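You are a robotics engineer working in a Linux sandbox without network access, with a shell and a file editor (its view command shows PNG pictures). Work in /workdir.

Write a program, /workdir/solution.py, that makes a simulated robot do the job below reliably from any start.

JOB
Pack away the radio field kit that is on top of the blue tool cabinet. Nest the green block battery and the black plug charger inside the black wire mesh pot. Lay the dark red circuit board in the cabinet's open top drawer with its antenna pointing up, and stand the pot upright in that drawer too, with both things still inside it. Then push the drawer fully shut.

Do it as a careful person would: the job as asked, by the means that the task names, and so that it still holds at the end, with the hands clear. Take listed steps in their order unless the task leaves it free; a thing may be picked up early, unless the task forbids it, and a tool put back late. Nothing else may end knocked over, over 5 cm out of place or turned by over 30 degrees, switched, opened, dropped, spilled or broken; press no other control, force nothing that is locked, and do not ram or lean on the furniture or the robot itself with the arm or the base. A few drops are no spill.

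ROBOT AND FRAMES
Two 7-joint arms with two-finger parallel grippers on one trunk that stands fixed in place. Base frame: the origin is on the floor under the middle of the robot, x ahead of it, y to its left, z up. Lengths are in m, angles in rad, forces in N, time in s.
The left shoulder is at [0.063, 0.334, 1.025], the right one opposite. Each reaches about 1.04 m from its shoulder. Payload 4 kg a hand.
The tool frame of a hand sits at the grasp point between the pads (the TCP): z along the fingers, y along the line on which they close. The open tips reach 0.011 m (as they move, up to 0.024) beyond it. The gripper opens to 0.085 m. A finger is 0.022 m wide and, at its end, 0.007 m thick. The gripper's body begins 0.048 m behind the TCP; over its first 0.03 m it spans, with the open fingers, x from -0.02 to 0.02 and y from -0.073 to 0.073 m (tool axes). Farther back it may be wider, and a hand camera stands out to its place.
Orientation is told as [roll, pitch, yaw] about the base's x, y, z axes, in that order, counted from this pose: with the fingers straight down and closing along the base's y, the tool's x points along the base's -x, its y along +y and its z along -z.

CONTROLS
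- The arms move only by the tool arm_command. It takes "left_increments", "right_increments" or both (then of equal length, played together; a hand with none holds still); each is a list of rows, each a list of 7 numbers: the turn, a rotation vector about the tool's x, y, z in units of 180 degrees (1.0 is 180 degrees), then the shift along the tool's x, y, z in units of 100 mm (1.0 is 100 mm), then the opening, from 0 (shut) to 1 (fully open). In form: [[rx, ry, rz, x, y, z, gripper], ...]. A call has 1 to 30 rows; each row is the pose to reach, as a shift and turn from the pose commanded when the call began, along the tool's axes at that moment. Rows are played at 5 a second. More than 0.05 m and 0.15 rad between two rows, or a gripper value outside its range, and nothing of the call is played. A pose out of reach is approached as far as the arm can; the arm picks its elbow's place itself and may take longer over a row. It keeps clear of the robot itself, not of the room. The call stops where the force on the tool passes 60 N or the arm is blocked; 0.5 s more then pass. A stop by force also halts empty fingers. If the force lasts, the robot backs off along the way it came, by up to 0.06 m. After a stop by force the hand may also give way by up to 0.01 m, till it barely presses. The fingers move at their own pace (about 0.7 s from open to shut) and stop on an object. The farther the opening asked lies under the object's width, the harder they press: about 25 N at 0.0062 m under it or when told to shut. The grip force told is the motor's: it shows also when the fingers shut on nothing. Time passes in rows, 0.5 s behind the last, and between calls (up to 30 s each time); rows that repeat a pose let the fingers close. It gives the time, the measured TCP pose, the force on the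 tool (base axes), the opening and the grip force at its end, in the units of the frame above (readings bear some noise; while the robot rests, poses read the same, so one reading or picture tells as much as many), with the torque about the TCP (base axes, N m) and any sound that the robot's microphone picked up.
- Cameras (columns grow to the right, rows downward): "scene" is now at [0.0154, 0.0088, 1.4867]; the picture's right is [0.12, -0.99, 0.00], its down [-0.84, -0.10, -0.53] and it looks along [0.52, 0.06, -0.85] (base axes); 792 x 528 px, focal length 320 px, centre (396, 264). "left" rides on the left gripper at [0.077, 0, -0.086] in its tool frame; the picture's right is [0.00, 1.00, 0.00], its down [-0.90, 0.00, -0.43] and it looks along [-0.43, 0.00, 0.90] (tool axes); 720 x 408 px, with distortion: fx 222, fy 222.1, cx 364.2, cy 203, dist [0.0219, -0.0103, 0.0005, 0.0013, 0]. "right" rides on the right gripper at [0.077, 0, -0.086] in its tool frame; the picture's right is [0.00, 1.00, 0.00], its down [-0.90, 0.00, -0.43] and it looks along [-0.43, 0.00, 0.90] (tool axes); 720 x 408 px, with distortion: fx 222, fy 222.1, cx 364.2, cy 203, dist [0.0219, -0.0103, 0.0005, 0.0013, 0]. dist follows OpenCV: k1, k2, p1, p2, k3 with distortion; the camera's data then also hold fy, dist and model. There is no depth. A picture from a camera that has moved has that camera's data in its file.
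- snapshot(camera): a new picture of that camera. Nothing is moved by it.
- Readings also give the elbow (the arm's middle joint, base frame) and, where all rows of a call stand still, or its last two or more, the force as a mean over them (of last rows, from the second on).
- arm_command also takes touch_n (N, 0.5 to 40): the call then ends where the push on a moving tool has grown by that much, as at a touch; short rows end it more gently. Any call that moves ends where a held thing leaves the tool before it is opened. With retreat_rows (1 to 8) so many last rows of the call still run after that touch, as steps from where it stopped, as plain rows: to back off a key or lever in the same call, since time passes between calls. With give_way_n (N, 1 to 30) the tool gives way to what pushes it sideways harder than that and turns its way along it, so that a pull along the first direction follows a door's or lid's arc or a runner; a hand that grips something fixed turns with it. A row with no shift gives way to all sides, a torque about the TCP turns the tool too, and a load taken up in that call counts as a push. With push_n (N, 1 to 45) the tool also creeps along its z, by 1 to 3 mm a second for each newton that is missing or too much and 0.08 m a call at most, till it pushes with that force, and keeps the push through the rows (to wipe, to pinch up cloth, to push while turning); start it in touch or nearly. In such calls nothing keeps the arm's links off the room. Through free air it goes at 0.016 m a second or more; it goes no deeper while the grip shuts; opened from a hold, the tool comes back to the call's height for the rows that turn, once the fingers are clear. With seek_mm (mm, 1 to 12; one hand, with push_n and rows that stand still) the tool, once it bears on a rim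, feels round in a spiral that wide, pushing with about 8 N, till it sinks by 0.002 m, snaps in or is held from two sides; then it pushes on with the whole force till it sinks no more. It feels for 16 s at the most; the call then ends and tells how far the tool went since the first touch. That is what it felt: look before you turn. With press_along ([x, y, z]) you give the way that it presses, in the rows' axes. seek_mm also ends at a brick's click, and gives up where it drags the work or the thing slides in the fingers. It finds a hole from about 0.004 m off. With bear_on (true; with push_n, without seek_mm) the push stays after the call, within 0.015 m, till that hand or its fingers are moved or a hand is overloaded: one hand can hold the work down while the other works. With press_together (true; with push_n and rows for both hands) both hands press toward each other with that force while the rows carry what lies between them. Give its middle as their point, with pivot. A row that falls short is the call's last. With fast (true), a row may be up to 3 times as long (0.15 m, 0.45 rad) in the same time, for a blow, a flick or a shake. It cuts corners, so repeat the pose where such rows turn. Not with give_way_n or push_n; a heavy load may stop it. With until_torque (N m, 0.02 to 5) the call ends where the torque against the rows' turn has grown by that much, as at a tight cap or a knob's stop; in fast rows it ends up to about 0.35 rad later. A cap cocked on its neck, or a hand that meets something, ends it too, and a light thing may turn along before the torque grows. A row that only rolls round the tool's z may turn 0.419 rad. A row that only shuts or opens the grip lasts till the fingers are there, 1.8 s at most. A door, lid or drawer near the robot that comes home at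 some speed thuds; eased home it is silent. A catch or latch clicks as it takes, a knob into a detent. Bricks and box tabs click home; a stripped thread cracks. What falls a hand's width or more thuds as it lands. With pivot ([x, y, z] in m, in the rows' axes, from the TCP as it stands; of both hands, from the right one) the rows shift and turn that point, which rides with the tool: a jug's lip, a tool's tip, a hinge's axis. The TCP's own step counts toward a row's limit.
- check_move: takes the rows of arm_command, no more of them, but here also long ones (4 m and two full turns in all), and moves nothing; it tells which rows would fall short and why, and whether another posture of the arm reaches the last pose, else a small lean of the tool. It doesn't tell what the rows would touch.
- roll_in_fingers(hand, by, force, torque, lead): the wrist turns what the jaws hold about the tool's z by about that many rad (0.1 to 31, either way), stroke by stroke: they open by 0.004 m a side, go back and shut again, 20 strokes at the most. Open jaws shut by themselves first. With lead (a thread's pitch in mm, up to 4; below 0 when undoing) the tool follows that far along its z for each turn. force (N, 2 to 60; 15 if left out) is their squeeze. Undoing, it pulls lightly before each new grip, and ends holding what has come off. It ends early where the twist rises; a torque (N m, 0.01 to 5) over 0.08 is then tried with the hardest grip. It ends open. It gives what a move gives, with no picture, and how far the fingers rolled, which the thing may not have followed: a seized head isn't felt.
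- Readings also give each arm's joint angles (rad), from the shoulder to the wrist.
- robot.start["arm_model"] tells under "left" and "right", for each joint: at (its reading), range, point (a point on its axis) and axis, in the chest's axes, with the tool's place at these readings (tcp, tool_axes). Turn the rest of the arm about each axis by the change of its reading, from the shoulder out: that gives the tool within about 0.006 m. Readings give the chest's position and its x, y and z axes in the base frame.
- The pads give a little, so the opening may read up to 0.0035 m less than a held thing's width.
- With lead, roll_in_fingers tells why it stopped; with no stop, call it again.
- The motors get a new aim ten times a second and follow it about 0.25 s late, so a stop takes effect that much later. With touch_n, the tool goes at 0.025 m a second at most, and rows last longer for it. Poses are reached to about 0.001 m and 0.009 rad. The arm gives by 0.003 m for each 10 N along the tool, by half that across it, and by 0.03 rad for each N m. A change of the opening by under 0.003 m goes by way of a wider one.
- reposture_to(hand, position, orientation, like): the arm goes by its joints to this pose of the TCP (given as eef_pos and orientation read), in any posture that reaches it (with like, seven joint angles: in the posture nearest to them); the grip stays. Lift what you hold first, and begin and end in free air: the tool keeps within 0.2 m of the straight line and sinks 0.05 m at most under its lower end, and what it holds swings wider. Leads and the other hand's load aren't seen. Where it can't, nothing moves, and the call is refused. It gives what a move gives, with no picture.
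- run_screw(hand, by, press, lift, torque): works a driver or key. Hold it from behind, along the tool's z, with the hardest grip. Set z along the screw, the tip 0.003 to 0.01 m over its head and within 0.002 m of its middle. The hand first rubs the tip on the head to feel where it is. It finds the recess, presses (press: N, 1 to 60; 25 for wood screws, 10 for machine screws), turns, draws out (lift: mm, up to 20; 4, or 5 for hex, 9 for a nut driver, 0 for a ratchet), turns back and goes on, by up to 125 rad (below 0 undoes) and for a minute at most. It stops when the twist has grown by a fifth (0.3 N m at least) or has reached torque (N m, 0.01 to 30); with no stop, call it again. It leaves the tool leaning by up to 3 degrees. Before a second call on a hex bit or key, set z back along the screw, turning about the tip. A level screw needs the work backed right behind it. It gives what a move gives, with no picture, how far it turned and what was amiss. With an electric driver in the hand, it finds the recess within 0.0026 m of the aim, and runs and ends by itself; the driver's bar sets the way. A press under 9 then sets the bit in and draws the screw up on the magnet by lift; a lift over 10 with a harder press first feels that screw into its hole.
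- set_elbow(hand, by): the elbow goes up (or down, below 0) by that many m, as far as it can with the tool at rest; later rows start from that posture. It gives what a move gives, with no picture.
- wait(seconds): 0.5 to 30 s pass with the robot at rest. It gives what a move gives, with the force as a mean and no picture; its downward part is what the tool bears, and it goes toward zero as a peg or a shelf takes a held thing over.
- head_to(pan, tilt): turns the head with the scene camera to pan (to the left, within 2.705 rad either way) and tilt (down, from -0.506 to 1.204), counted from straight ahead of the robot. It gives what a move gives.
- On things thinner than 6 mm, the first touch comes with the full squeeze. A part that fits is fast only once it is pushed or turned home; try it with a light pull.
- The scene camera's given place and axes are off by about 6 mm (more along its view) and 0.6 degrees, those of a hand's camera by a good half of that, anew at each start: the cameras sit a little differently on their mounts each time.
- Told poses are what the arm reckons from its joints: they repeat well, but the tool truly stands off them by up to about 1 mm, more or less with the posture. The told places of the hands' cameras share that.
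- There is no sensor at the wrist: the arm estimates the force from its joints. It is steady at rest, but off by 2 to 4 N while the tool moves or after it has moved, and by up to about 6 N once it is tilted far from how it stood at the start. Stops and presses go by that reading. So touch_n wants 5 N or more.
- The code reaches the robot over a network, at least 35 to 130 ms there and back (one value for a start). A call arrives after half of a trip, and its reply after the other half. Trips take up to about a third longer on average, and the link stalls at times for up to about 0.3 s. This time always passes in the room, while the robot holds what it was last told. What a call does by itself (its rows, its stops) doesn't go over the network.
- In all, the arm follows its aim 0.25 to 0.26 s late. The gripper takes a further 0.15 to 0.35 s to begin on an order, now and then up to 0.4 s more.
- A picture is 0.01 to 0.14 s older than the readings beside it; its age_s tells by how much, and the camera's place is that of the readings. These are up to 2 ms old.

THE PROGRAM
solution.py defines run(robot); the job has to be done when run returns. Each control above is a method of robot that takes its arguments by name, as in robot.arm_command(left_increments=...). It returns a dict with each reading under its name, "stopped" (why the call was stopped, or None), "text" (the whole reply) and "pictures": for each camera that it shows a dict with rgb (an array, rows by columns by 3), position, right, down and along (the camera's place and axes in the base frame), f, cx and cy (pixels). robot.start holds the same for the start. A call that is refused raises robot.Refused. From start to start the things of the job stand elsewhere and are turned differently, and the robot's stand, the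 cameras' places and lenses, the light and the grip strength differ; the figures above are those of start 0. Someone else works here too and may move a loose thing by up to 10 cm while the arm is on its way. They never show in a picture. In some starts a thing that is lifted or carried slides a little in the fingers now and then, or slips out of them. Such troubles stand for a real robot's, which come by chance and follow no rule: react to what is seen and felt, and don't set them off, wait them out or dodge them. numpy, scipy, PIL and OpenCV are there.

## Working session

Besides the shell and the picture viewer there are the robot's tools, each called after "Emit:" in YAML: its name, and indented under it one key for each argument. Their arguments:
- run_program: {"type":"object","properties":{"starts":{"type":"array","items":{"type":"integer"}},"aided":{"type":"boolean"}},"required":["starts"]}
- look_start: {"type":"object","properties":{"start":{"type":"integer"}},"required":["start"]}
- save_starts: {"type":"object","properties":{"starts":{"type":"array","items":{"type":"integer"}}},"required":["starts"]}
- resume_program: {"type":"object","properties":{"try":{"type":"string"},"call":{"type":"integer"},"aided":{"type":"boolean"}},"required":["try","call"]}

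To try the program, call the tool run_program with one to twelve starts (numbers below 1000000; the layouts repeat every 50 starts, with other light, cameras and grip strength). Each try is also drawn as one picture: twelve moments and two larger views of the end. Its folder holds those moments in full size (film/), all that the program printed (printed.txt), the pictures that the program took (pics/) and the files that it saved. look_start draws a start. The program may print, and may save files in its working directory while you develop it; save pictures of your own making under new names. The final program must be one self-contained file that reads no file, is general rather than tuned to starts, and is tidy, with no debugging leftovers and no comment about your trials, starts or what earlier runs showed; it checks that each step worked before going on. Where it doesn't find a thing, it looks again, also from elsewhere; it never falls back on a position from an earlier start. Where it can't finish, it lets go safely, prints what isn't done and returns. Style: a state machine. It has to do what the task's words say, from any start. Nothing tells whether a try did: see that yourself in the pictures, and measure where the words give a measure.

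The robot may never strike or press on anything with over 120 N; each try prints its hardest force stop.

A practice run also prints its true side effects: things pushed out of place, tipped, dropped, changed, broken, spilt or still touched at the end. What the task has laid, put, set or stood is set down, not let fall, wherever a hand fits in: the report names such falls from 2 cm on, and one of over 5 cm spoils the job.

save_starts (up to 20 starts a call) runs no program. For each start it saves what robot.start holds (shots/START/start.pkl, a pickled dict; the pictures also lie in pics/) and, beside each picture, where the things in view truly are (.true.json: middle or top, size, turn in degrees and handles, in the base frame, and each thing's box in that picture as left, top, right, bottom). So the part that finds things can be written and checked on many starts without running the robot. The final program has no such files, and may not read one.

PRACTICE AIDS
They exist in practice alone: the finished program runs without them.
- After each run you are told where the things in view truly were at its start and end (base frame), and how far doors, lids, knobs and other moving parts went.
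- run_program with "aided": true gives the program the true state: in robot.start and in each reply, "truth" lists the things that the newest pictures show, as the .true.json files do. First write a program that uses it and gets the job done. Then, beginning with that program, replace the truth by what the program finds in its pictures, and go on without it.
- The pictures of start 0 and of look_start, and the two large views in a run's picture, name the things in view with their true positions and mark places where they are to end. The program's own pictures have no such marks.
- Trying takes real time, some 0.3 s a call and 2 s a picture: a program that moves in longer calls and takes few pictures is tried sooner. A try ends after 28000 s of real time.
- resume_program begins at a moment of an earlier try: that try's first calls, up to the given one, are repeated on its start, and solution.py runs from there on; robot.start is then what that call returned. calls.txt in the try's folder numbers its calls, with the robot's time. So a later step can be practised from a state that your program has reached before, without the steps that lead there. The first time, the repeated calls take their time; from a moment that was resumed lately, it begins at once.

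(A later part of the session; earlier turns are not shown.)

```bash
cd /workdir && cat src/30_vision.py
```

```text
# ---------------------------------------------------------------------------- pictures

GREEN, LIME, RED, TINT, LIGHT, GLINT, BLUE, EDGE, EDGE_ACROSS = range(9)  # the maps made of each picture
FINGER_BALLS = 35  # so many of the hand's balls, the first ones, can show in its camera
NEAR = 0.16  # no farther from the camera than this is what the hand holds
USUAL_TINT = (0.08, 0.02, -0.10)  # of grey things in warm indoor light, as logarithms
CUBE = Box((-1, -1, -1), (1, 1, 1)).points()


def blurred(image, sigma):
    return cv2.GaussianBlur(image, (0, 0), sigma)


def balanced(rgb):
    """The picture without its colour cast, and with its greys at about 100."""
    logs = np.log(cv2.resize(rgb, None, fx=0.25, fy=0.25, interpolation=cv2.INTER_AREA).reshape(-1, 3) + 3.0)
    tints = logs - logs.mean(-1, keepdims=True)
    colourful = np.ptp(tints - USUAL_TINT, axis=-1)
    grey = colourful <= max(0.4, colourful.min())
    return np.float32(rgb * 100.0 / np.maximum(np.exp(np.median(tints[grey], axis=0) + np.median(logs[grey])) - 3, 15))


def feature_maps(image):
    """Colours, lightness, small glints and the edges' directions (as doubled angles), each up to about 1."""
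    red, green, blue = np.moveaxis(blurred(image, 0.7), -1, 0)
    scale = np.maximum(np.maximum(red, green), blue) + 20
    colours = [(green - np.maximum(red, blue) - np.maximum(red - blue, 0)) / 0.25,
               np.minimum(green - red, red - blue) / 0.2,
               (red - green) / 0.25,
               (np.ptp([red, green, blue], axis=0) - 0.12 * scale) / 0.2] / scale
    light = np.log(image.mean(-1) + 15)
    smooth = blurred(light, 0.7)
    glint = cv2.morphologyEx(smooth, cv2.MORPH_TOPHAT, cv2.getStructuringElement(cv2.MORPH_ELLIPSE, (11, 11)))
    down, right = np.gradient(smooth)
    edge = blurred(np.dstack([right ** 2 - down ** 2, 2 * right * down]), 0.8)
    edge /= (length(edge)[..., None] + 0.03 ** 2) ** 0.75 * 0.15 ** 0.5
    maps = np.tanh(np.maximum([*colours, (smooth - blurred(light, 15)) / 0.7, glint / 0.7], 0))
    return np.concatenate([maps, [(blue - red) / 200], np.moveaxis(edge, -1, 0)]).astype(np.float32)


class View:
    """A picture without its lens's distortion, and where it was taken from."""

    def __init__(self, camera, picture, mounts, zoom=1.0):
        """mounts holds how each camera truly sits, against its told pose; a zoom below 1 suits near things."""
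        self.camera, self.mounts = camera, mounts
        self.told = shift(picture["position"])
        self.told[:3, :3] = np.transpose([picture["right"], picture["down"], picture["along"]])
        focal = np.float32([picture["f"], picture.get("fy", picture["f"])])
        centre = np.float32([picture["cx"], picture["cy"]])
        lens = np.vstack([np.c_[np.diag(focal), centre], Z])
        rgb = cv2.undistort(picture["rgb"], lens, np.array(picture.get("dist", np.zeros(5))))
        self.focal, self.centre = focal * zoom, (centre + 0.5) * zoom - 0.5
        self.maps = feature_maps(balanced(cv2.resize(rgb, None, fx=zoom, fy=zoom, interpolation=cv2.INTER_AREA)))
        self.free = np.zeros(self.maps.shape[1:], np.float32)  # how far one can see at each pixel
        self.free[8:-8, 8:-8] = 10

    @property
    def pose(self):
        return self.told @ self.mounts[self.camera]

    def limit(self, depths):
        self.free = np.minimum(self.free, cv2.erode(np.float32(depths), np.ones((7, 7))))

    def cover(self, pose, solids):
        """Notes that these solids, given by their corners and riding on the pose, hide what is behind them."""
        for corners in solids:
            pixels, depths = self.project(corners, pose)
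            if depths.min() > 0.005:
                behind = np.full_like(self.free, 10)
                cv2.fillConvexPoly(behind, cv2.convexHull(pixels.round().astype(np.int32)), float(depths.mean()))
                self.limit(behind)

    def cover_balls(self, pose, balls):
        self.cover(pose, balls[:, None, :3] + CUBE * np.minimum(balls[:, None, 3:], 0.016))

    def past(self, things):
        """This view without what those things hide in it."""
        view = copy(self)
        for name, pose in things.items():
            view.cover(pose, [part.points() for part in SOLIDS[name]])
        return view

    def cover_inside(self, cabinet):
        """Notes that the cabinet's top hides what is under it."""
        pixels = np.stack(np.indices(self.free.shape)[::-1], -1).reshape(-1, 2)
        upper, lower = self.on_level(pixels, LIP_TOP), self.on_level(pixels, DRAWER_TOP)
        under = (np.abs(carry(inverse(cabinet), np.array([upper, lower]))[..., :2]) < TOP_HALF + GAP).all(-1).any(0)
        self.limit(np.where(under, self.project(lower)[1] + 0.012, 10).reshape(self.free.shape))

    def project(self, points, poses=np.eye(4)):
        """The pixels and depths of points that ride on the pose(s)."""
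        seen = carry(inverse(self.pose) @ poses, points)
        depth = np.maximum(seen[..., 2], 1e-3)
        return seen[..., :2] / depth[..., None] * self.focal + self.centre, depth

    def on_level(self, pixels, height):
        """Where the pixels' rays meet that height."""
        rays = np.c_[(pixels - self.centre) / self.focal, np.ones(len(pixels))] @ self.pose[:3, :3].T
        return place(self.pose) + rays * ((height - place(self.pose)[2]) / np.minimum(rays[:, 2], -1e-3))[:, None]

    def shows(self, columns, rows, depth):
        return depth < cv2.remap(self.free, np.float32(columns), np.float32(rows), cv2.INTER_NEAREST)

    def sample(self, index, columns, rows):
        """The values of the map(s) at the pixels, which are given in two tables."""
        _, height, width = self.maps.shape
        rows = np.clip(rows, 0, height - 1) + np.float32(index * height)
        return cv2.remap(self.maps.reshape(-1, width), np.float32(columns), np.float32(rows), cv2.INTER_LINEAR)


# ---------------------------------------------------------------------------- patterns
# A pattern tells how a thing looks, as probes: points on it where a map should be high or low.

PROBE = np.dtype([("point", "f4", 3), ("map", "i4"), ("weight", "f4"), ("along", "f4", 3), ("facing", "f4", (2, 3)),
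                  ("slack", "f4")])


def probes(points, index, weight, along=0, facing=0, slack=0):
    """Probes that share the weight; along is the direction of an edge.

    A probe counts where both its facings point to the camera's side, or away by a cosine of slack at most.
    """
    found = np.zeros(len(points), PROBE)
    found["point"], found["map"], found["weight"] = points, index, weight / len(points)
    found["along"], found["facing"], found["slack"] = along, facing, slack
    return found


def dots(xs, ys, height, index, weight, facing=0):
    return probes(np.stack(grid(xs, ys, [height]), -1), index, weight, 0, facing)


def borders(box, only=None):
    """Yields, for each border of the box's faces, points on it, its direction, length and the two faces' normals."""
    directions = np.vstack([np.eye(3), -np.eye(3)])
    for face, side in product(directions if only is None else [only], directions):
        along = np.cross(face, side)
        if along.any():
            size = 2 * np.abs(along) @ box.half
            steps = np.linspace(-0.4, 0.4, int(size / 0.012) + 2)[:, None] * size
            yield box.middle + (face + side) * box.half + steps * along, along, size, face, side


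def edges(box, weight, only=None):
    """The box's visible edges, with that weight for each m."""
    return np.concatenate([probes(points, EDGE, weight * size, along, face)
                           for points, along, size, face, _ in borders(box, only)])


def contour(box, index, weight):
    """The map is high just within the box's outline, and low just outside it."""
    return np.concatenate([
        probes(points + sign * 0.0015 * (face + side), index, -sign * weight * size, 0, [face, -side])
        for points, _, size, face, side in borders(box) for sign in (-1, 1)])


def mark(low, high, height, index, weight):
    """The map is high just within a level rectangle, and low just outside it."""
    return np.concatenate([probes(points + sign * 0.002 * side, index, -sign * weight * size, 0, Z)
                           for points, _, size, _, side in borders(Box((*low, height), (*high, height)), Z)
                           for sign in (-1, 1)])


def circle(radius, height, weight, index=EDGE):
    return probes(ring(radius, height, 32), index, weight, np.cross(ring(1, 0, 32), Z))


def flanks(radius, low, high, weight):
    """The two upright lines of a cylinder's outline."""
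    ends, upright = ring(1, 0, 24), np.outer(np.linspace(low, high, 4), Z)
    return np.concatenate([probes(upright + radius * unit(first + second), EDGE, weight / 2, Z, facing)
                           for first, second in zip(ends, np.roll(ends, 1, 0))
                           for facing in ([first, -second], [-first, second])])


def prongs(across, index, weight):
    """Lines beside or on the charger's prongs, which its casing hides from behind."""
    out, y = grid(np.linspace(0.003, 0.017, 4), across)
    return probes(np.c_[0.012 + out, y, 0 * y], index, weight, X, X, out / np.hypot(out, 0.014))


CASING = Box((-0.0303, -0.0173, -0.0113), (0.0113, 0.0173, 0.0113))  # within its rounded edges
CELLS = Box((-0.013, -0.009, -0.024), (0.013, 0.009, 0.0215))
PRONGS, TERMINALS = (-0.0095, 0.0095), (-0.0065, 0.0065)
PATTERNS = {name: np.concatenate(parts) for name, parts in {
    BATTERY: [contour(CELLS, GREEN, 8), edges(CELLS, 1.5), probes(CUBE * (0.010, 0.006, 0.018), GREEN, 0.6),
              dots(TERMINALS, [0], 0.0235, GLINT, 0.15, Z), dots(TERMINALS, [0], 0.0235, GREEN, -0.15, Z)],
    CHARGER: [edges(CASING, 5), prongs(PRONGS, GLINT, 1.0), prongs(PRONGS, EDGE, 0.3), prongs(PRONGS, TINT, -0.5),
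              prongs((-0.016, 0, 0.016), GLINT, -0.6), dots([0.036], PRONGS, 0, GLINT, -0.2, Z),
              dots((-0.024, -0.017, 0.004), (-0.011, 0.011), 0.012, GLINT, -1.0, Z),
              dots((-0.024, -0.01, 0.004), (-0.011, 0, 0.011), 0, TINT, -1.5)],
    BOARD: [mark((0.044, -0.039), (0.057, -0.016), 0.013, LIME, 6),
            mark((-0.005, -0.006), (0.020, 0.019), 0.003, LIGHT, 6),
            mark((-0.002, -0.034), (0.011, -0.023), 0.013, LIGHT, 4),
            mark((-0.030, 0.039), (-0.006, 0.060), 0.004, LIGHT, 3),
            contour(SHAPES[BOARD][1], LIGHT, 4), contour(SHAPES[BOARD][0], RED, 1.5),
            dots(np.linspace(-0.02, 0.02, 5), (-0.011, 0.024, 0.031), 0, RED, 0.5, Z),
            edges(SHAPES[BOARD][0], 1.0, Z), edges(SHAPES[BOARD][1], 1.5), edges(SHAPES[BOARD][3], 1.5, Z)],
    POT: [circle(0.039, 0.0475, 1.2), circle(0.0395, -0.042, 0.8), circle(0.0395, 0.049, 1.0, GLINT),
          circle(0.035, 0.049, -0.5, GLINT), circle(0.044, 0.049, -0.5, GLINT)],
    BEAKER: [circle(0.035, BEAKER_HEIGHT / 2, 1.0), circle(0.031, -0.045, 1.0), flanks(0.034, -0.035, 0.035, 0.5),
             circle(0.015, -0.045, 1.0, LIGHT), circle(0.041, -0.045, -1.0, LIGHT), circle(0.024, -0.045, -1.0, TINT)],
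}.items()}


def match(view, pattern, poses):
    """For each pose, how well the pattern fits the picture, and how well it could at best."""
    if len(poses) > 600:
        return np.hstack([match(view, pattern, part) for part in np.array_split(poses, len(poses) // 300)])
    seen = (inverse(view.pose) @ poses).astype(np.float32)
    x, y, depth = (seen[:, row, :3] @ pattern["point"].T + seen[:, row, 3:] for row in range(3))
    depth = np.maximum(depth, 1e-3)
    x, y = x / depth, y / depth
    columns, rows = x * view.focal[0] + view.centre[0], y * view.focal[1] + view.centre[1]
    weight = pattern["weight"] * view.shows(columns, rows, depth)
    eye = -np.einsum("nij,ni->nj", seen[:, :3, :3], place(seen))
    for facing in np.moveaxis(pattern["facing"], 1, 0):
        weight *= eye @ facing.T + length(eye)[:, None] * pattern["slack"] >= (pattern["point"] * facing).sum(-1)
    value = view.sample(pattern["map"], columns, rows)
    right, down, away = (seen[:, row, :3] @ pattern["along"].T for row in range(3))
    right, down = right - x * away, down - y * away
    size = right ** 2 + down ** 2 + 1e-9
    along = ((down ** 2 - right ** 2) * value - 2 * right * down * view.sample(EDGE_ACROSS, columns, rows)) / size
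    edge = pattern["map"] == EDGE
    weight *= np.where(edge, np.sqrt(np.minimum(size, 1)), 1)
    return np.array([(weight * np.where(edge, along, value)).sum(-1), np.maximum(weight, 0).sum(-1)])


def scorer(views, pattern):
    return lambda poses: sum(match(view, pattern, poses)[0] for view in views)


def slid(poses, steps):
    """The poses, moved along x and y and turned about their own upright."""
    return shift(place(poses) + steps * (1, 1, 0)) @ turn(Z, steps[..., 2]) @ axes_of(poses)


def climb(score, poses, reach):
    """The poses, each moved by about reach at most to where the score peaks, and their scores; best first."""
    steps = np.stack(grid(*[(0, -1, 1)] * 3), -1) * reach / 4
    for size in 0.75 ** np.arange(11):
        trials = slid(poses[:, None], steps * size)
        scores = score(trials.reshape(-1, 4, 4)).reshape(len(poses), -1)
        poses, scores = trials[np.arange(len(poses)), scores.argmax(1)], scores.max(1)
    return poses[np.argsort(-scores)], -np.sort(-scores)


def peaks(score, poses, count, apart=0.006):
    """The best of the poses, leaving out those that hardly differ from a better one."""
    poses, found = poses[np.argsort(-score(poses))[:3000]], []
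    while len(poses) and len(found) < count:
        found.append(poses[0])
        change = poses - poses[0]
        poses = poses[(length(place(change)) > apart) | (length(change[:, :3, 0]) > 0.4)]
    return np.array(found)


# ---------------------------------------------------------------------------- the cabinet in the pictures

LIP = Box((*-TOP_HALF, TOP), (*TOP_HALF, LIP_TOP))
LIP_PATTERN = np.concatenate([probes(points[::3] - inward * side, BLUE, weight * size)
                              for points, _, size, _, side in borders(LIP, Z)
                              for inward, weight in ((0.004, 1), (0.035, -0.7))])
ALONG_HANDLE = np.linspace(-0.27, 0.27, 15)
HANDLE_PATTERN = np.concatenate([
    dots(np.array(xs) - TOP_HALF[0], ALONG_HANDLE, 0.817, index, weight) for xs, index, weight in (
        ((-0.030, -0.017, -0.004), LIGHT, 1.0), ((-0.036, -0.040), LIGHT, -0.5), ((0.002, 0.006), LIGHT, -0.5),
        ((-0.028, -0.017, -0.007, -0.002), TINT, -2.0), ((0.002, 0.007), TINT, 1.0))])


def lip_edges(view, cabinet):
    """The edges of the lip's top behind which this view sees no more blue; they face into the lip."""
    eye, found = place(inverse(cabinet) @ view.pose), []
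    for points, along, _, _, side in borders(LIP, Z):
        beyond = (eye - points[0]) @ side
        if beyond > 0:
            found.append(probes(points - (TOP_HALF[0] - MAT_HALF[0]) * side, BLUE, 1, along, side))
        else:
            found.append(probes(points, BLUE, 1, along, -side))
    return np.concatenate(found)


def seen_edges(view, cabinet, reach):
    """The lip's edge points that the view shows, the pixels at which it does and their directions across the edge."""
    lip = lip_edges(view, cabinet)
    pixels, depth = view.project(lip["point"], cabinet)
    across = unit((view.project(lip["point"] + 0.001 * lip["along"], cabinet)[0] - pixels)[:, ::-1] * (1, -1))
    inward = view.project(lip["point"] + 0.001 * lip["facing"][:, 0], cabinet)[0] - pixels
    across *= np.sign((across * inward).sum(-1, keepdims=True))
    steps = np.arange(-reach - 1, reach + 1.1, 0.2)
    profile = view.sample(BLUE, *(pixels.T[..., None] + steps * across.T[..., None]))
    rise = profile[:, 10:] - profile[:, :-10]
    best = rise.argmax(1)
    good = (rise.max(1) > 0.05) & (best > 0) & (best < rise.shape[1] - 1)
    good &= view.shows(*pixels.T[:, None], depth + 0.02)[0]
    return lip["point"][good], (pixels + steps[best + 5, None] * across)[good], across[good]


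def calibrate(views, cabinet):
    """Fits the cabinet's pose and the cameras' mounts to the lip's edges; returns the pose and the misfit in pixels."""
    mounts = views[0].mounts
    usual = np.array([0.003] * 3 + [0.35 * DEG] * 3)  # by how much a camera is off its told pose

    def apply(values):
        for camera, error in zip(mounts, values[3:].reshape(-1, 6) * usual):
            mounts[camera] = shift(error[:3]) @ turn(error[3:])
        return slid(cabinet, 0.01 * values[:3])

    def misfit(values, sightings):
        pose = apply(values)
        return np.concatenate([((view.project(points, pose)[0] - pixels) * across).sum(-1)
                               for view, (points, pixels, across) in zip(views, sightings)] + [0.7 * values[3:]])

    values = np.zeros(3 + 6 * len(mounts))
    for reach in (7, 4, 3):
        sightings = [seen_edges(view, apply(values), reach) for view in views]
        fit = least_squares(misfit, values, args=[sightings], loss="soft_l1", f_scale=0.5)
        values = fit.x
    return apply(values), np.median(np.abs(fit.fun))


def find_cabinet(views, near, reach, step):
    """The cabinet's pose, sought that far around a place, or None."""
    x, y = grid(*[np.arange(-reach, reach, step)] * 2)
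    score = scorer(views, LIP_PATTERN)
    poses = peaks(score, shift(np.c_[x, y, 0 * x]) @ near, 8, 0.02)
    poses, scores = climb(score, poses, np.array([2 * step, 2 * step, 0.05]))
    return poses[0] if scores[0] > 0.1 * len(views) else None


def find_drawer(views, cabinet):
    """How far the top drawer is out, or None."""
    outs = np.arange(-0.01, 0.38, 0.0005)
    score, best = sum(match(view, HANDLE_PATTERN, cabinet @ shift(-outs[:, None] * X)) for view in views)
    return outs[score.argmax()] if score.max() > 0.15 * max(best[score.argmax()], 1) else None


def find_cloth(views, cabinet):
    """The patch of the mat that the blue cloth covers, or None."""
    x, y = np.meshgrid(*[np.arange(-half + 0.02, half - 0.02, 0.003) for half in MAT_HALF])
    votes = 0
    for view in views:
        pixels, depth = view.project(np.stack([x, y, 0 * x + TOP + CLOTH_THICKNESS], -1), cabinet)
        pixels = np.moveaxis(pixels, -1, 0)
        votes += view.shows(*pixels, depth) * np.where(view.sample(BLUE, *pixels) > 0.2, 1, -1)
    count, labels, stats, _ = cv2.connectedComponentsWithStats(np.uint8(votes > 0))
    if count == 1 or stats[1:, cv2.CC_STAT_AREA].max() < 500:
        return None
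    covered = labels == 1 + stats[1:, cv2.CC_STAT_AREA].argmax()
    middle, (long, wide), angle = cv2.minAreaRect(np.float32(np.c_[x[covered], y[covered]]))
    patch = Box((-long / 2, -wide / 2, 0), (long / 2, wide / 2, TOP + CLOTH_THICKNESS - 0.0015 - GAP))
    return Body([patch], cabinet @ shift([*middle, 0]) @ turn(Z, angle * DEG))


# ---------------------------------------------------------------------------- the things in the pictures

# The map in which a thing stands out, and its points that do.
ANCHORS = {BATTERY: (GREEN, [(0, 0, -0.012), (0, 0, 0), (0, 0, 0.012)]),
           CHARGER: (GLINT, [(x, y, 0) for x in (0.017, 0.027) for y in PRONGS]),
           BOARD: (LIME, [(0.0505, -0.0275, 0.013)])}
# The ways it can lie.
RESTS = {BATTERY: [np.eye(4), turn(X, 90 * DEG), turn(Y, 90 * DEG)],
         CHARGER: [np.eye(4), turn(X, 90 * DEG), turn(Y, -90 * DEG)], BOARD: [np.eye(4)]}
# The share of a perfect fit that something else may reach by chance.
CHANCE = {BATTERY: 0.28, CHARGER: 0.33, BOARD: 0.25, POT: 0.32, BEAKER: 0.24}
SURE = 0.08     # a fit that is better than chance by this share is beyond doubt
IN_PLACE = 0.4  # the least fit of a thing that has not been moved


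def spots(view, index):
    """The pixels at which the map has a peak, the highest first."""
    smooth = blurred(view.maps[index], 1.0 if index == GLINT else 3.0)
    rows, columns = np.nonzero((smooth == cv2.dilate(smooth, np.ones((7, 7)))) & (smooth > 0.12) & (view.free > NEAR))
    return np.c_[columns, rows][np.argsort(-smooth[rows, columns])]


def guesses(views, name, level, possible):
    """Poses on that level at which the thing may be; possible is a test for its place."""
    if name in (POT, BEAKER):
        x, y = grid(np.arange(0.2, 1.4, 0.005), np.arange(-0.6, 0.6, 0.005))
        places = np.c_[x, y, 0 * x + level + (POT_HEIGHT if name == POT else BEAKER_HEIGHT) / 2]
        return shift(places[possible(places)])
    index, anchors = ANCHORS[name]
    found = []
    for view in views:
        pixels = spots(view, index)
        for rest, anchor in product(RESTS[name], np.array(anchors, float)):
            turned = resting(name, turn(Z, np.arange(0, 360, 10) * DEG) @ rest, level)
            offsets = carry(turned, anchor[None])[:, 0]
            poses = shift(view.on_level(pixels, offsets[0, 2])[:, None] - offsets) @ turned
            within = possible(place(poses))
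            found.append(poses[within & (np.cumsum(within.any(1)) <= 70)[:, None]])
    return np.concatenate(found)


def evidence(views, name):
    """A score for poses of the thing: above 0 where the pictures speak for it, below where against."""
    return lambda poses: sum((1, -CHANCE[name]) @ match(view, PATTERNS[name], poses) for view in views)


def refine(score, name, poses, reach):
    return climb(score, poses, np.array([reach, reach, 0 if name in (POT, BEAKER) else 40 * reach]))


def locate(room, views, name, near=None):
    """The thing's pose on the mat or in the drawer, or None, and how sure that is; near narrows the search."""
    things = {other: pose for other, pose in room.things.items() if other != name}
    views = [view.past(things) for view in views]
    others = [Body(SOLIDS[other], pose) for other, pose in things.items()]
    others += [Body(SOLIDS[BEAKER], pose) for pose in room.beakers]
    solids = others + [Body(furniture(room.drawer_out), room.cabinet)]
    settled = room.settled if name == POT else np.asarray
    found = [(None, 0.0)]

    def fit(poses):
        return evidence(views, name)(settled(poses))

    for level in [TOP] if name == BEAKER else [TOP, DRAWER_FLOOR]:
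        def possible(places):
            feet = places * (1, 1, 0) + (level + 0.008) * Z
            good = room.level_under(places) == level
            if near is not None:
                good &= length((places - near)[..., :2]) < 0.14
            return np.all([good] + [body.distance(feet) > 0.008 for body in others], axis=0)

        poses = guesses(views, name, level, possible)
        if len(poses):
            poses, scores = refine(fit, name, peaks(fit, poses, 30), 0.01)
            poses = settled(poses)
            free = possible(place(poses)) & (clearance(solids, poses, specks(name)) > -0.005)
            found += zip(poses[free], scores[free])
    pose, score = max(found, key=lambda entry: entry[1])
    if pose is None:
        return None, 0.0
    if room.on_cloth(place(pose)):
        pose = refine(fit, name, shift([CLOTH_THICKNESS * Z]) @ pose, 0.004)[0][0]
    return pose, (score - 0.15) / (1 + sum(match(view, PATTERNS[name], pose[None])[1, 0] for view in views))


def find_beakers(room, views):
    """The poses of the beakers."""
    room = replace(room, beakers=[])
    while (pose := locate(room, views, BEAKER)[0]) is not None:
        room.beakers.append(pose)
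    return room.beakers


def has_left(view, name, pose):
    """Whether the picture shows that the thing is no longer within a few mm of the pose."""
    score, best = match(view, PATTERNS[name], refine(evidence([view], name), name, pose[None], 0.004)[0])[:, 0]
    return best > 0.3 and score < IN_PLACE * best


def pot_contents(view, pot):
    """What a look into the pot shows: the battery by its green, the charger by its shiny prongs or sharp edges."""
    def disc(radius, height):
        corners = view.project(ring(radius, height, 24), pot)[0].round().astype(np.int32)
        return cv2.fillConvexPoly(np.zeros(view.free.shape, np.uint8), corners, 1) > 0

    mouth = disc(POT_INNER - 0.003, POT_HEIGHT / 2) & (view.free > NEAR)
    floor = disc(POT_INNER - 0.006, POT_FLOOR - POT_HEIGHT / 2) & mouth
    green = view.maps[GREEN] > 0.35
    rest = cv2.distanceTransform(np.uint8(~green), cv2.DIST_L2, 3) > 9
    shiny = blurred(view.maps[LIGHT] * (view.maps[TINT] < 0.3), 0.7) > 0.6
    sharp = np.hypot(*view.maps[EDGE:]) > 0.8
    shown = {BATTERY: (green & floor).sum() > 0.04 * floor.sum(),
             CHARGER: (shiny & rest & mouth).any() or (sharp & rest & floor).sum() > 0.05 * floor.sum()}
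    return {name for name in shown if shown[name]}
```

```bash
cd /workdir && cat src/40_arm.py src/50_job.py
```

```text
# ---------------------------------------------------------------------------- moving

FREE, LOADED, LIFTING, SLOW = (0.030, 0.11), (0.018, 0.07), (0.010, 0.05), (0.006, 0.03)  # m and rad a row
TOUCH = 7.0          # N
FALLS_SHORT = 0.012  # m


class Trouble(Exception):
    """A step has not worked out; the state machine takes stock and goes on from there."""


def paced(poses, pace):
    """The path after its first pose, cut into rows of at most that length and turn."""
    steps = np.maximum(length(np.diff(place(poses), axis=0)) / pace[0],
                       length(rotation_vector(inverse(poses[:-1]) @ poses[1:])) / pace[1])
    passed = np.r_[0, np.cumsum(steps + 1e-6)]
    marks = np.linspace(0, passed[-1], int(passed[-1]) + 2)[1:]
    index = np.clip(np.searchsorted(passed, marks) - 1, 0, len(steps) - 1)
    share = (marks - passed[index]) / (steps[index] + 1e-6)
    first, last = poses[index], poses[index + 1]
    return (shift(share[:, None] * (place(last) - place(first))) @ first
            @ turn(rotation_vector(inverse(first) @ last), share))


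class Link:
    """The robot and its latest readings."""

    def __init__(self, robot):
        self.robot, self.readings = robot, robot.start

    def call(self, control, **arguments):
        try:
            reply = getattr(self.robot, control)(**arguments)
        except self.robot.Refused as refusal:
            raise Trouble(f"{control} was refused: {refusal}") from refusal
        self.readings = {**self.readings, **reply}
        return reply


class Arm:
    def __init__(self, link, side):
        self.link, self.side, self.opening = link, side, FULL_OPENING
        self.aim = self.pose  # the pose last commanded, from which the next rows count

    def reading(self, name):
        return np.array(self.link.readings[f"{self.side}_{name}"])

    @property
    def pose(self):
        roll, pitch, yaw = self.reading("orientation")
        return shift(self.reading("eef_pos")) @ turn(Z, yaw) @ turn(Y, pitch) @ turn(X, roll) @ FINGERS_DOWN

    @property
    def width(self):
        return float(self.reading("grip_width"))

    def play(self, poses, **options):
        """One call through these poses; returns why it stopped, if it did."""
        steps = inverse(self.aim) @ poses
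        grips = np.full(len(steps), self.opening / FULL_OPENING)
        rows = np.c_[rotation_vector(steps) / np.pi, place(steps) * 10, grips]
        stopped = self.link.call("arm_command", **{f"{self.side}_increments": rows.tolist()}, **options)["stopped"]
        in_touch = abs(self.reading("ft_force")).max() > TOUCH
        self.aim = poses[-1] if in_touch and not stopped else self.pose
        return stopped

    def grip(self, opening):
        self.opening = float(np.clip(opening, 0, FULL_OPENING))
        for _ in range(2):
            self.play(np.array([self.aim] * 3))

    def move(self, poses, pace):
        """Goes on from here through the poses, keeping the elbow up and off the walls."""
        rows = paced(np.concatenate([[self.aim], poses]), pace)
        turned = np.cumsum(np.r_[0, difference(rows[:-1], rows[1:])[1]])
        calls = max(len(rows) // 28, int(turned[-1] / 1.0)) + 1
        for part in np.array_split(rows, min(calls, len(rows))):
            stopped = self.play(part)
            if stopped or difference(self.pose, part[-1])[0] > FALLS_SHORT:
                raise Trouble(f"the {self.side} arm did not get through: {stopped or 'it fell short'}")
            if length(self.reading("elbow") - elbow_place(self.side, self.pose)) > 0.055:
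                self.link.call("set_elbow", hand=self.side, by=0.3)
                self.aim = self.pose

    def feel(self, pose, force=TOUCH):
        """Goes slowly straight to the pose, or until something is touched; returns the distance left."""
        rows = paced(np.array([self.aim, pose]), SLOW)
        for part in np.array_split(rows, len(rows) // 28 + 1):
            if self.play(part, touch_n=force) or difference(self.pose, part[-1])[0] > FALLS_SHORT:
                break
        return difference(self.pose, pose)[0]

    def rise(self, height):
        """Goes straight up to that height, if it is lower."""
        if place(self.pose)[2] < height:
            self.feel(shift((height - place(self.pose)[2]) * Z) @ self.pose, force=2 * TOUCH)

    def reposture(self, pose):
        """Goes to the pose by the joints, and there holds the elbow up."""
        angles = Rotation.from_matrix((pose @ FINGERS_DOWN)[:3, :3]).as_euler("xyz")
        stopped = self.link.call("reposture_to", hand=self.side, position=place(pose).tolist(),
                                 orientation=angles.tolist(), like=posture(self.side, pose)[0].tolist())["stopped"]
        self.aim = self.pose
        if stopped:
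            raise Trouble(f"the {self.side} arm was stopped: {stopped}")


# ---------------------------------------------------------------------------- the job

ORDER = (BATTERY, CHARGER, BOARD, POT)
# The distance and the slant from which each thing shows best.
CLOSE_LOOK = {BATTERY: (0.20, 25 * DEG), CHARGER: (0.20, 10 * DEG), BOARD: (0.24, 0), POT: (0.22, 0)}
NEARBY = 0.22  # a thing no farther than this from a grasp may get in its way if it is moved
SHUT_WITHIN = 0.004
MOST_TROUBLES, MOST_STEPS = 12, 250


class State(Enum):
    BEGIN = auto()
    SURVEY = auto()
    MEASURE = auto()
    TAKE_STOCK = auto()
    CHOOSE = auto()
    DRAG = auto()
    INSPECT = auto()
    REACH = auto()
    LOOK_AGAIN = auto()
    GRASP = auto()
    CARRY = auto()
    AIM = auto()
    NEST = auto()
    SET_DOWN = auto()
    CHECK = auto()
    PUSH = auto()
    CHECK_DRAWER = auto()
    RECOVER = auto()
    GIVE_UP = auto()
    DONE = auto()


class Job:
    """The state machine: the method of each state does one step, checks it and names the next state."""

    def __init__(self, robot):
        self.link = Link(robot)
        self.arms = {side: Arm(self.link, side) for side in SIDES}
        self.mounts = {camera: np.eye(4) for camera in ("scene", *SIDES)}
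        self.room = Room()
        self.overview, self.views = None, []  # the head's picture and those of the latest survey
        self.plan = None
        self.measured = self.holding = self.pushed = False
        self.doubted, self.confirmed = [], set()  # things that seem to have been moved, and that only seemed so
        self.put_in = set()  # things that have been in the pot since they were last grasped
        self.surveys = 0
        self.moves = Counter()  # how often each thing was moved aside

    def run(self):
        state, steps, troubles = State.BEGIN, 0, 0
        while state is not State.DONE:
            steps += 1
            if troubles > MOST_TROUBLES or steps > MOST_STEPS:
                state = State.GIVE_UP
            try:
                state = getattr(self, state.name.lower())()
            except Trouble as trouble:
                print(f"{state.name}: {trouble}")
                troubles += 1
                state = State.RECOVER

    # ------------------------------------------------------------------------ moving and looking

    @property
    def arm(self):
        return self.arms[self.plan.grasp.side]

    def left_to_do(self):
        done = self.room.nested | set(filter(self.room.in_drawer, self.room.stowed))
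        return [name for name in ORDER if name not in done]

    def travel(self, side, pose, opening):
        """Brings an empty hand to the pose, with the other one parked; tells whether it has a clear way there."""
        for other in SIDES:
            if other != side and pose is not PARKED[side]:
                self.park(other)
        arm = self.arms[side]
        balls = np.vstack([hand_balls(arm.opening), hand_balls(opening)])
        legs = route(side, arm.pose, pose, balls, self.room.obstacles(side))
        if legs:
            arm.move(legs[0], LOADED)
            arm.opening = opening
            arm.move(np.concatenate(legs[1:]), FREE)
        return bool(legs)

    def park(self, side):
        arm = self.arms[side]
        if max(difference(arm.pose, PARKED[side])) > 0.05 and not self.travel(side, PARKED[side], arm.opening):
            arm.rise(place(PARKED[side])[2])
            arm.reposture(PARKED[side])

    def picture(self, camera, zoom=1.0):
        view = View(camera, self.link.call("snapshot", camera=camera)["pictures"][camera], self.mounts, zoom)
        if camera in SIDES:
            arm = self.arms[camera]
            view.cover_balls(arm.pose, hand_balls(arm.width)[:FINGER_BALLS])
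            if self.holding:
                view.cover_balls(arm.pose, self.plan.grasp.balls()[HAND_BALLS:] + (0, 0, 0, 0.008))
            if self.measured:
                view.cover_inside(self.room.cabinet)
        return view

    def look(self, target, distance, slant=0, sides=SIDES, roll=None):
        """A picture of the target from above, by the hand that gets the best view of it."""
        choices = []
        for side in sides:
            near = posture(side, self.arms[side].pose)[0][6] if roll is None else roll
            poses = viewpoints(self.room, side, target, distance, slant, near)
            choices += [(cost, side, pose) for cost, pose in poses[:40:8]]
        for _, side, pose in sorted(choices, key=lambda choice: choice[0]):
            if self.travel(side, pose, FULL_OPENING):
                return self.picture(side)
        raise Trouble("there is no way to a place to look from")

    def find_closely(self, name, side, roll=None):
        """Finds the thing around where it should be, if need be from more sides; returns the picture that shows it."""
        expected, (distance, slant) = place(self.room.things[name]), CLOSE_LOOK[name]
        for farther, turned in ((0, roll), (0.06, -1.0), (0.12, 1.0)):
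            view = self.look(expected, distance + farther, slant, SIDES if farther else [side], turned)
            pose, sureness = locate(self.room, [view], name, near=expected)
            if sureness > SURE:
                self.room.things[name] = pose
                return view
        del self.room.things[name]
        raise Trouble(f"the {name} is not where it should be")

    def doubts(self, view):
        """Notes the things at and near the planned grasp that the picture does not show in their places."""
        self.doubted = [name for name, pose in self.room.things.items()
                        if name not in self.confirmed and difference(pose, self.plan.grasp.pose)[0] < NEARBY
                        and has_left(view, name, pose)]
        return self.doubted

    def look_into_pot(self, side):
        view = self.find_closely(POT, side)
        return pot_contents(view, self.room.things[POT])

    def check_hold(self):
        if self.arm.width < 0.002:
            raise Trouble(f"the {self.plan.grasp.name} is no longer in the fingers")

    def let_go(self, spread, way):
        """Opens the fingers by that much and draws the hand off along the way."""
        arm = self.arm
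        arm.grip(arm.width + spread)
        self.holding = False
        if arm.width < arm.opening - 0.0005:  # the fingers' backs bear on something, and might take it along
            arm.grip(arm.opening - 0.003)
        arm.move([shift(way) @ arm.pose], SLOW)

    # ------------------------------------------------------------------------ finding things

    def begin(self):
        """Parks the hands and finds the cabinet with the head's camera."""
        for side, arm in self.arms.items():
            arm.reposture(PARKED[side])
        for pan, tilt in ((0.0, 0.85), (0.4, 0.7), (-0.4, 0.7)):
            self.link.call("head_to", pan=pan, tilt=tilt)
            self.overview = self.picture("scene")
            self.room.cabinet = find_cabinet([self.overview], shift(0.9 * X), 0.4, 0.008)
            if self.room.cabinet is not None:
                return State.SURVEY
        raise Trouble("the cabinet is not to be seen")

    def survey(self):
        """Looks over the cabinet with the hands' cameras; later times from elsewhere, and into the drawer too."""
        again = self.surveys > 0
        aside = again * carry(turn(Z, 2.4 * self.surveys), 0.04 * X[None])[0]
        stops = [(-0.30, 1.1)] * again + [(-0.16, 2.2), (-0.04, 0.0)]
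        self.views = []
        self.surveys += 1
        for side, y in (("right", -0.15), ("left", 0.15)):
            for x, roll in stops:
                target = carry(self.room.cabinet, np.array([[x, y, TOP]]))[0] + aside
                self.views.append(self.look(target, 0.36, sides=[side], roll=roll))
        return State.TAKE_STOCK if self.measured else State.MEASURE

    def measure(self):
        """Measures the cabinet, its drawer and the cloth on it, and how the cameras sit."""
        room = self.room
        cabinet = find_cabinet(self.views, room.cabinet, 0.06, 0.005)
        cabinet, misfit = (None, np.inf) if cabinet is None else calibrate([self.overview, *self.views], cabinet)
        drawer_out = find_drawer(self.views, cabinet) if misfit < 0.6 else None
        if drawer_out is None:
            raise Trouble("the cabinet and its drawer do not show clearly")
        room.cabinet, room.drawer_out, room.cloth = cabinet, drawer_out, find_cloth(self.views, cabinet)
        for view in self.views:
            view.cover_inside(cabinet)
        self.measured = True
        return State.TAKE_STOCK

    def take_stock(self):
        """Finds the things in the survey's pictures, the large ones first."""
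        room = self.room
        room.things = {}
        for name in (BOARD, POT):
            pose, sureness = locate(room, self.views, name)
            if sureness <= 0:
                raise Trouble(f"the {name} is not to be seen")
            room.things[name] = pose
        room.beakers = find_beakers(room, self.views)
        outside = {}
        for name in (BATTERY, CHARGER):
            pose, outside[name] = locate(room, self.views, name)
            if pose is not None:
                room.things[name] = pose

        # A thing counts as nested if two of three agree: it was put in, it shows in there, it shows nowhere else.
        self.put_in |= room.nested
        room.nested = {name for name in self.put_in if outside[name] < SURE}
        disputed = (self.put_in | {name for name in outside if outside[name] < 2 * SURE}) - room.nested
        if disputed:
            room.nested |= disputed & self.look_into_pot(self.views[-1].camera)
        room.things = {name: pose for name, pose in room.things.items() if name not in room.nested}
        for name in self.left_to_do():
            if name not in room.things:
                raise Trouble(f"the {name} is not to be seen")
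        return State.CHOOSE

    # ------------------------------------------------------------------------ taking a thing

    def choose(self):
        """Plans the next step of the job."""
        if not self.left_to_do():
            return State.PUSH
        name = self.left_to_do()[0]
        self.plan = next_plan(self.room, name, lambda thing: self.moves[thing] < 2)
        if self.plan:
            return State.INSPECT
        if name in (BOARD, POT) and self.room.in_drawer(name):  # it came to rest there, out of reach
            self.room.stowed.add(name)
            return State.CHOOSE
        if name in (BOARD, POT) or self.moves[name] >= 4:
            raise Trouble(f"the {name} cannot be reached")
        return State.DRAG

    def drag(self):
        """Drags a small thing that the fingers cannot get round into the open, pressing lightly on its top."""
        name = self.left_to_do()[0]
        self.moves[name] += 1
        for side, touch, way in drags(self.room, name)[:40:4]:
            if self.travel(side, touch @ shift(-APPROACH * Z), 0):
                arm = self.arms[side]
                if arm.feel(touch @ shift(0.008 * Z)) < 0.016:
                    arm.move(shift(np.outer([0, 1], way) - 0.002 * Z) @ arm.pose, SLOW)
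                arm.move([arm.pose @ shift(-APPROACH * Z)], SLOW)
                self.find_closely(name, side)
                return State.CHOOSE
        raise Trouble(f"the {name} is hemmed in")

    def inspect(self):
        """Looks closely at the thing that is to be taken, and fits the plan to where it is."""
        planned = self.plan.grasp
        name, side, expected = planned.name, planned.side, self.room.things[planned.name]
        view = self.find_closely(name, side, posture(side, planned.pose)[0][6])
        if difference(expected, self.room.things[name])[0] > 0.02:
            print(f"The {name} has been moved.")
            return State.CHOOSE
        if self.doubts(view):
            return State.LOOK_AGAIN
        for grasp in grasps(self.room, name, [side], like=planned.pose)[:12:4]:
            plan = difference(grasp.pose, planned.pose)[1] < 25 * DEG and delivery(self.room, grasp, self.plan.goal)
            if plan:
                self.plan = plan
                return State.REACH
        return State.CHOOSE

    def reach(self):
        """Brings the fingers before the thing, and looks whether all is still as it was."""
        grasp = self.plan.grasp
        if not self.travel(grasp.side, grasp.ready, grasp.opening):
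            self.room.failed_grasps.append(grasp.pose)
            return State.CHOOSE
        return State.LOOK_AGAIN if self.doubts(self.picture(grasp.side, zoom=0.75)) else State.GRASP

    def look_again(self):
        """Finds anew the things that seem to have been moved."""
        for name in self.doubted:
            expected = self.room.things[name]
            self.find_closely(name, self.plan.grasp.side)
            if difference(expected, self.room.things[name])[0] > 0.005:
                print(f"The {name} has been moved.")
            else:
                self.confirmed.add(name)
        return State.CHOOSE

    def grasp(self):
        """Goes in and shuts the fingers on the thing."""
        grasp, arm = self.plan.grasp, self.arm
        self.confirmed.clear()
        if arm.feel(grasp.pose) < 0.004:
            arm.grip(0)
            self.holding = 0.6 * grasp.width < arm.width < grasp.width + 0.008
            if self.holding:
                del self.room.things[grasp.name]
                self.room.stowed.discard(grasp.name)
                self.put_in.discard(grasp.name)
                return State.CARRY
            arm.grip(grasp.opening)
        self.room.failed_grasps += [grasp.pose, grasp.pose @ turn(Z, np.pi)]
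        arm.move([grasp.ready], SLOW)
        raise Trouble(f"the fingers did not get the {grasp.name}")

    # ------------------------------------------------------------------------ putting it in its place

    def carry(self):
        """Lifts the held thing and brings it over its goal."""
        lift, *onward = self.plan.legs
        self.arm.move(lift, LIFTING)
        self.arm.move(np.concatenate(onward), LOADED)
        self.check_hold()
        return State.AIM if self.plan.goal is nestings else State.SET_DOWN

    def aim(self):
        """Looks whether the pot still stands under the held thing, and follows it if it does not."""
        room, arm, plan = self.room, self.arm, self.plan
        views = [self.picture(arm.side, zoom=0.75)]
        if not has_left(views[0], POT, room.things[POT]):
            return State.NEST
        arm.move([shift(0.07 * Z) @ plan.above], LOADED)
        views.append(self.picture(arm.side))
        pose, sureness = locate(room, views, POT, near=place(room.things[POT]))
        if sureness < SURE / 2:
            raise Trouble("the pot is not where it should be")
        if difference(pose, room.things[POT])[0] < 0.004:
            arm.move([plan.above], LOADED)
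            return State.NEST
        print("The pot has been moved.")
        room.things[POT] = pose
        self.plan = delivery(room, plan.grasp, nestings, start=arm.pose) or plan
        if self.plan is plan:
            raise Trouble("there is no way into the pot")
        return State.CARRY

    def nest(self):
        """Lowers the held thing into the pot as far as it goes, and releases it there."""
        plan, arm, name = self.plan, self.arm, self.plan.grasp.name
        rim = place(self.room.things[POT])[2] + POT_HEIGHT / 2
        highest = max(rim - 0.005, place(plan.down @ plan.grasp.hold)[2] + 0.005)
        for aside in np.outer([0, 0.007, -0.007], unit(np.cross(plan.down[:3, 1], Z))):
            arm.move([shift(aside) @ plan.above], SLOW)
            arm.feel(shift(aside) @ plan.down)
            self.check_hold()
            if place(arm.pose @ plan.grasp.hold)[2] < highest:
                self.let_go(LET_GO, (place(plan.above) - place(arm.pose))[2] * Z)
                self.room.nested.add(name)
                return State.CHECK
            arm.move([shift(aside) @ plan.above], SLOW)
        raise Trouble(f"the {name} does not go into the pot")

    def set_down(self):
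        """Lowers the held thing until it stands, and releases it."""
        plan, arm, name = self.plan, self.arm, self.plan.grasp.name
        arm.move([shift(0.035 * Z) @ plan.down], LOADED)
        arm.feel(shift(-0.015 * Z) @ plan.down)
        self.check_hold()
        if place(arm.pose)[2] - place(plan.down)[2] > 0.03:
            arm.move([plan.above], SLOW)
            raise Trouble(f"the {name} met something on its way down")
        self.room.things[name] = plan.down @ plan.grasp.hold
        if plan.goal is top_places:
            self.moves[name] += 1
        else:
            self.room.stowed.add(name)
        self.let_go(2 * LET_GO, APPROACH * Z)
        return State.CHECK

    def check(self):
        """Looks whether the thing is where it was put."""
        name, side, goal = self.plan.grasp.name, self.plan.grasp.side, self.plan.goal
        if goal is nestings or name == POT:
            contents = self.look_into_pot(side)
            on_top = CHARGER if CHARGER in self.room.nested else BATTERY
            if on_top in self.room.nested - contents:
                raise Trouble(f"the {on_top} does not show in the pot")
        else:
            self.find_closely(name, side)
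        print(f"The {name} is", "in the pot." if goal is nestings
              else "in the drawer." if self.room.in_drawer(name) else "on a handier spot.")
        return State.CHOOSE

    # ------------------------------------------------------------------------ shutting the drawer

    def push(self):
        """Eases the drawer home with the fingertips."""
        self.pushed = True
        way = self.room.cabinet[:3, 0]
        for side, before, home in pushes(self.room)[:60:6]:
            if self.travel(side, before, 0):
                arm = self.arms[side]
                arm.feel(shift(0.012 * way) @ home, force=20)
                self.room.slide_drawer(max((place(home) - place(arm.pose)) @ way, 0))
                arm.move([shift(-PUSH_START * way) @ arm.pose], SLOW)
                return State.CHECK_DRAWER
        raise Trouble("no hand gets to the drawer's handle")

    def check_drawer(self):
        """Looks from above whether the drawer is shut."""
        room = self.room
        front = carry(room.cabinet, np.array([[-TOP_HALF[0] - room.drawer_out - 0.04, 0, TOP]]))[0]
        for roll in (None, -1.0, 1.0):
            drawer_out = find_drawer([self.look(front, 0.28, roll=roll)], room.cabinet)
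            if drawer_out is not None:
                room.slide_drawer(max(drawer_out, 0))
                break
        if drawer_out is None or drawer_out > SHUT_WITHIN:
            raise Trouble("the drawer is not seen to be shut")
        for side in SIDES:
            self.park(side)
        print("The drawer is shut, and the job is done.")
        return State.DONE

    # ------------------------------------------------------------------------ trouble

    def recover(self):
        """Puts down what is still held, or frees the hands and takes stock anew."""
        if self.holding:
            self.arm.grip(0)
            if self.arm.width > 0.002:
                plan = delivery(self.room, self.plan.grasp, top_places, start=self.arm.pose)
                if plan and self.plan.goal is not top_places:
                    self.plan = plan
                    return State.CARRY
                self.put_down()
            self.holding = False
        for arm in self.arms.values():
            arm.rise(TOP + POT_HEIGHT + 0.04)
        return State.BEGIN if self.room.cabinet is None else State.PUSH if self.pushed else State.SURVEY

    def put_down(self):
        """Sets the held thing on what is under it, or back where it was taken if that is only the room's floor."""
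        arm, grasp = self.arm, self.plan.grasp
        if not self.room.level_under(carry(arm.pose @ grasp.hold, outline(grasp.name))).all():
            arm.rise(TOP + POT_HEIGHT + 0.12)
            arm.move([shift((place(arm.pose) - place(grasp.pose))[2] * Z) @ grasp.pose], LOADED)
        arm.feel(shift((DRAWER_FLOOR - place(arm.pose)[2]) * Z) @ arm.pose)
        self.let_go(2 * LET_GO, APPROACH * Z)

    def give_up(self):
        """Lets go safely, draws the hands back and tells what is not done."""
        with suppress(Trouble):
            if self.holding:
                self.put_down()
            for side in SIDES if self.room.cabinet is not None else ():
                self.park(side)
        steps = [f"the {name} is not in the {'drawer' if name in (BOARD, POT) else 'pot'}"
                 for name in self.left_to_do()]
        print("Not done:", "; ".join(steps + ["the drawer is not shut."]))
        return State.DONE


def run(robot):
    Job(robot).run()
```

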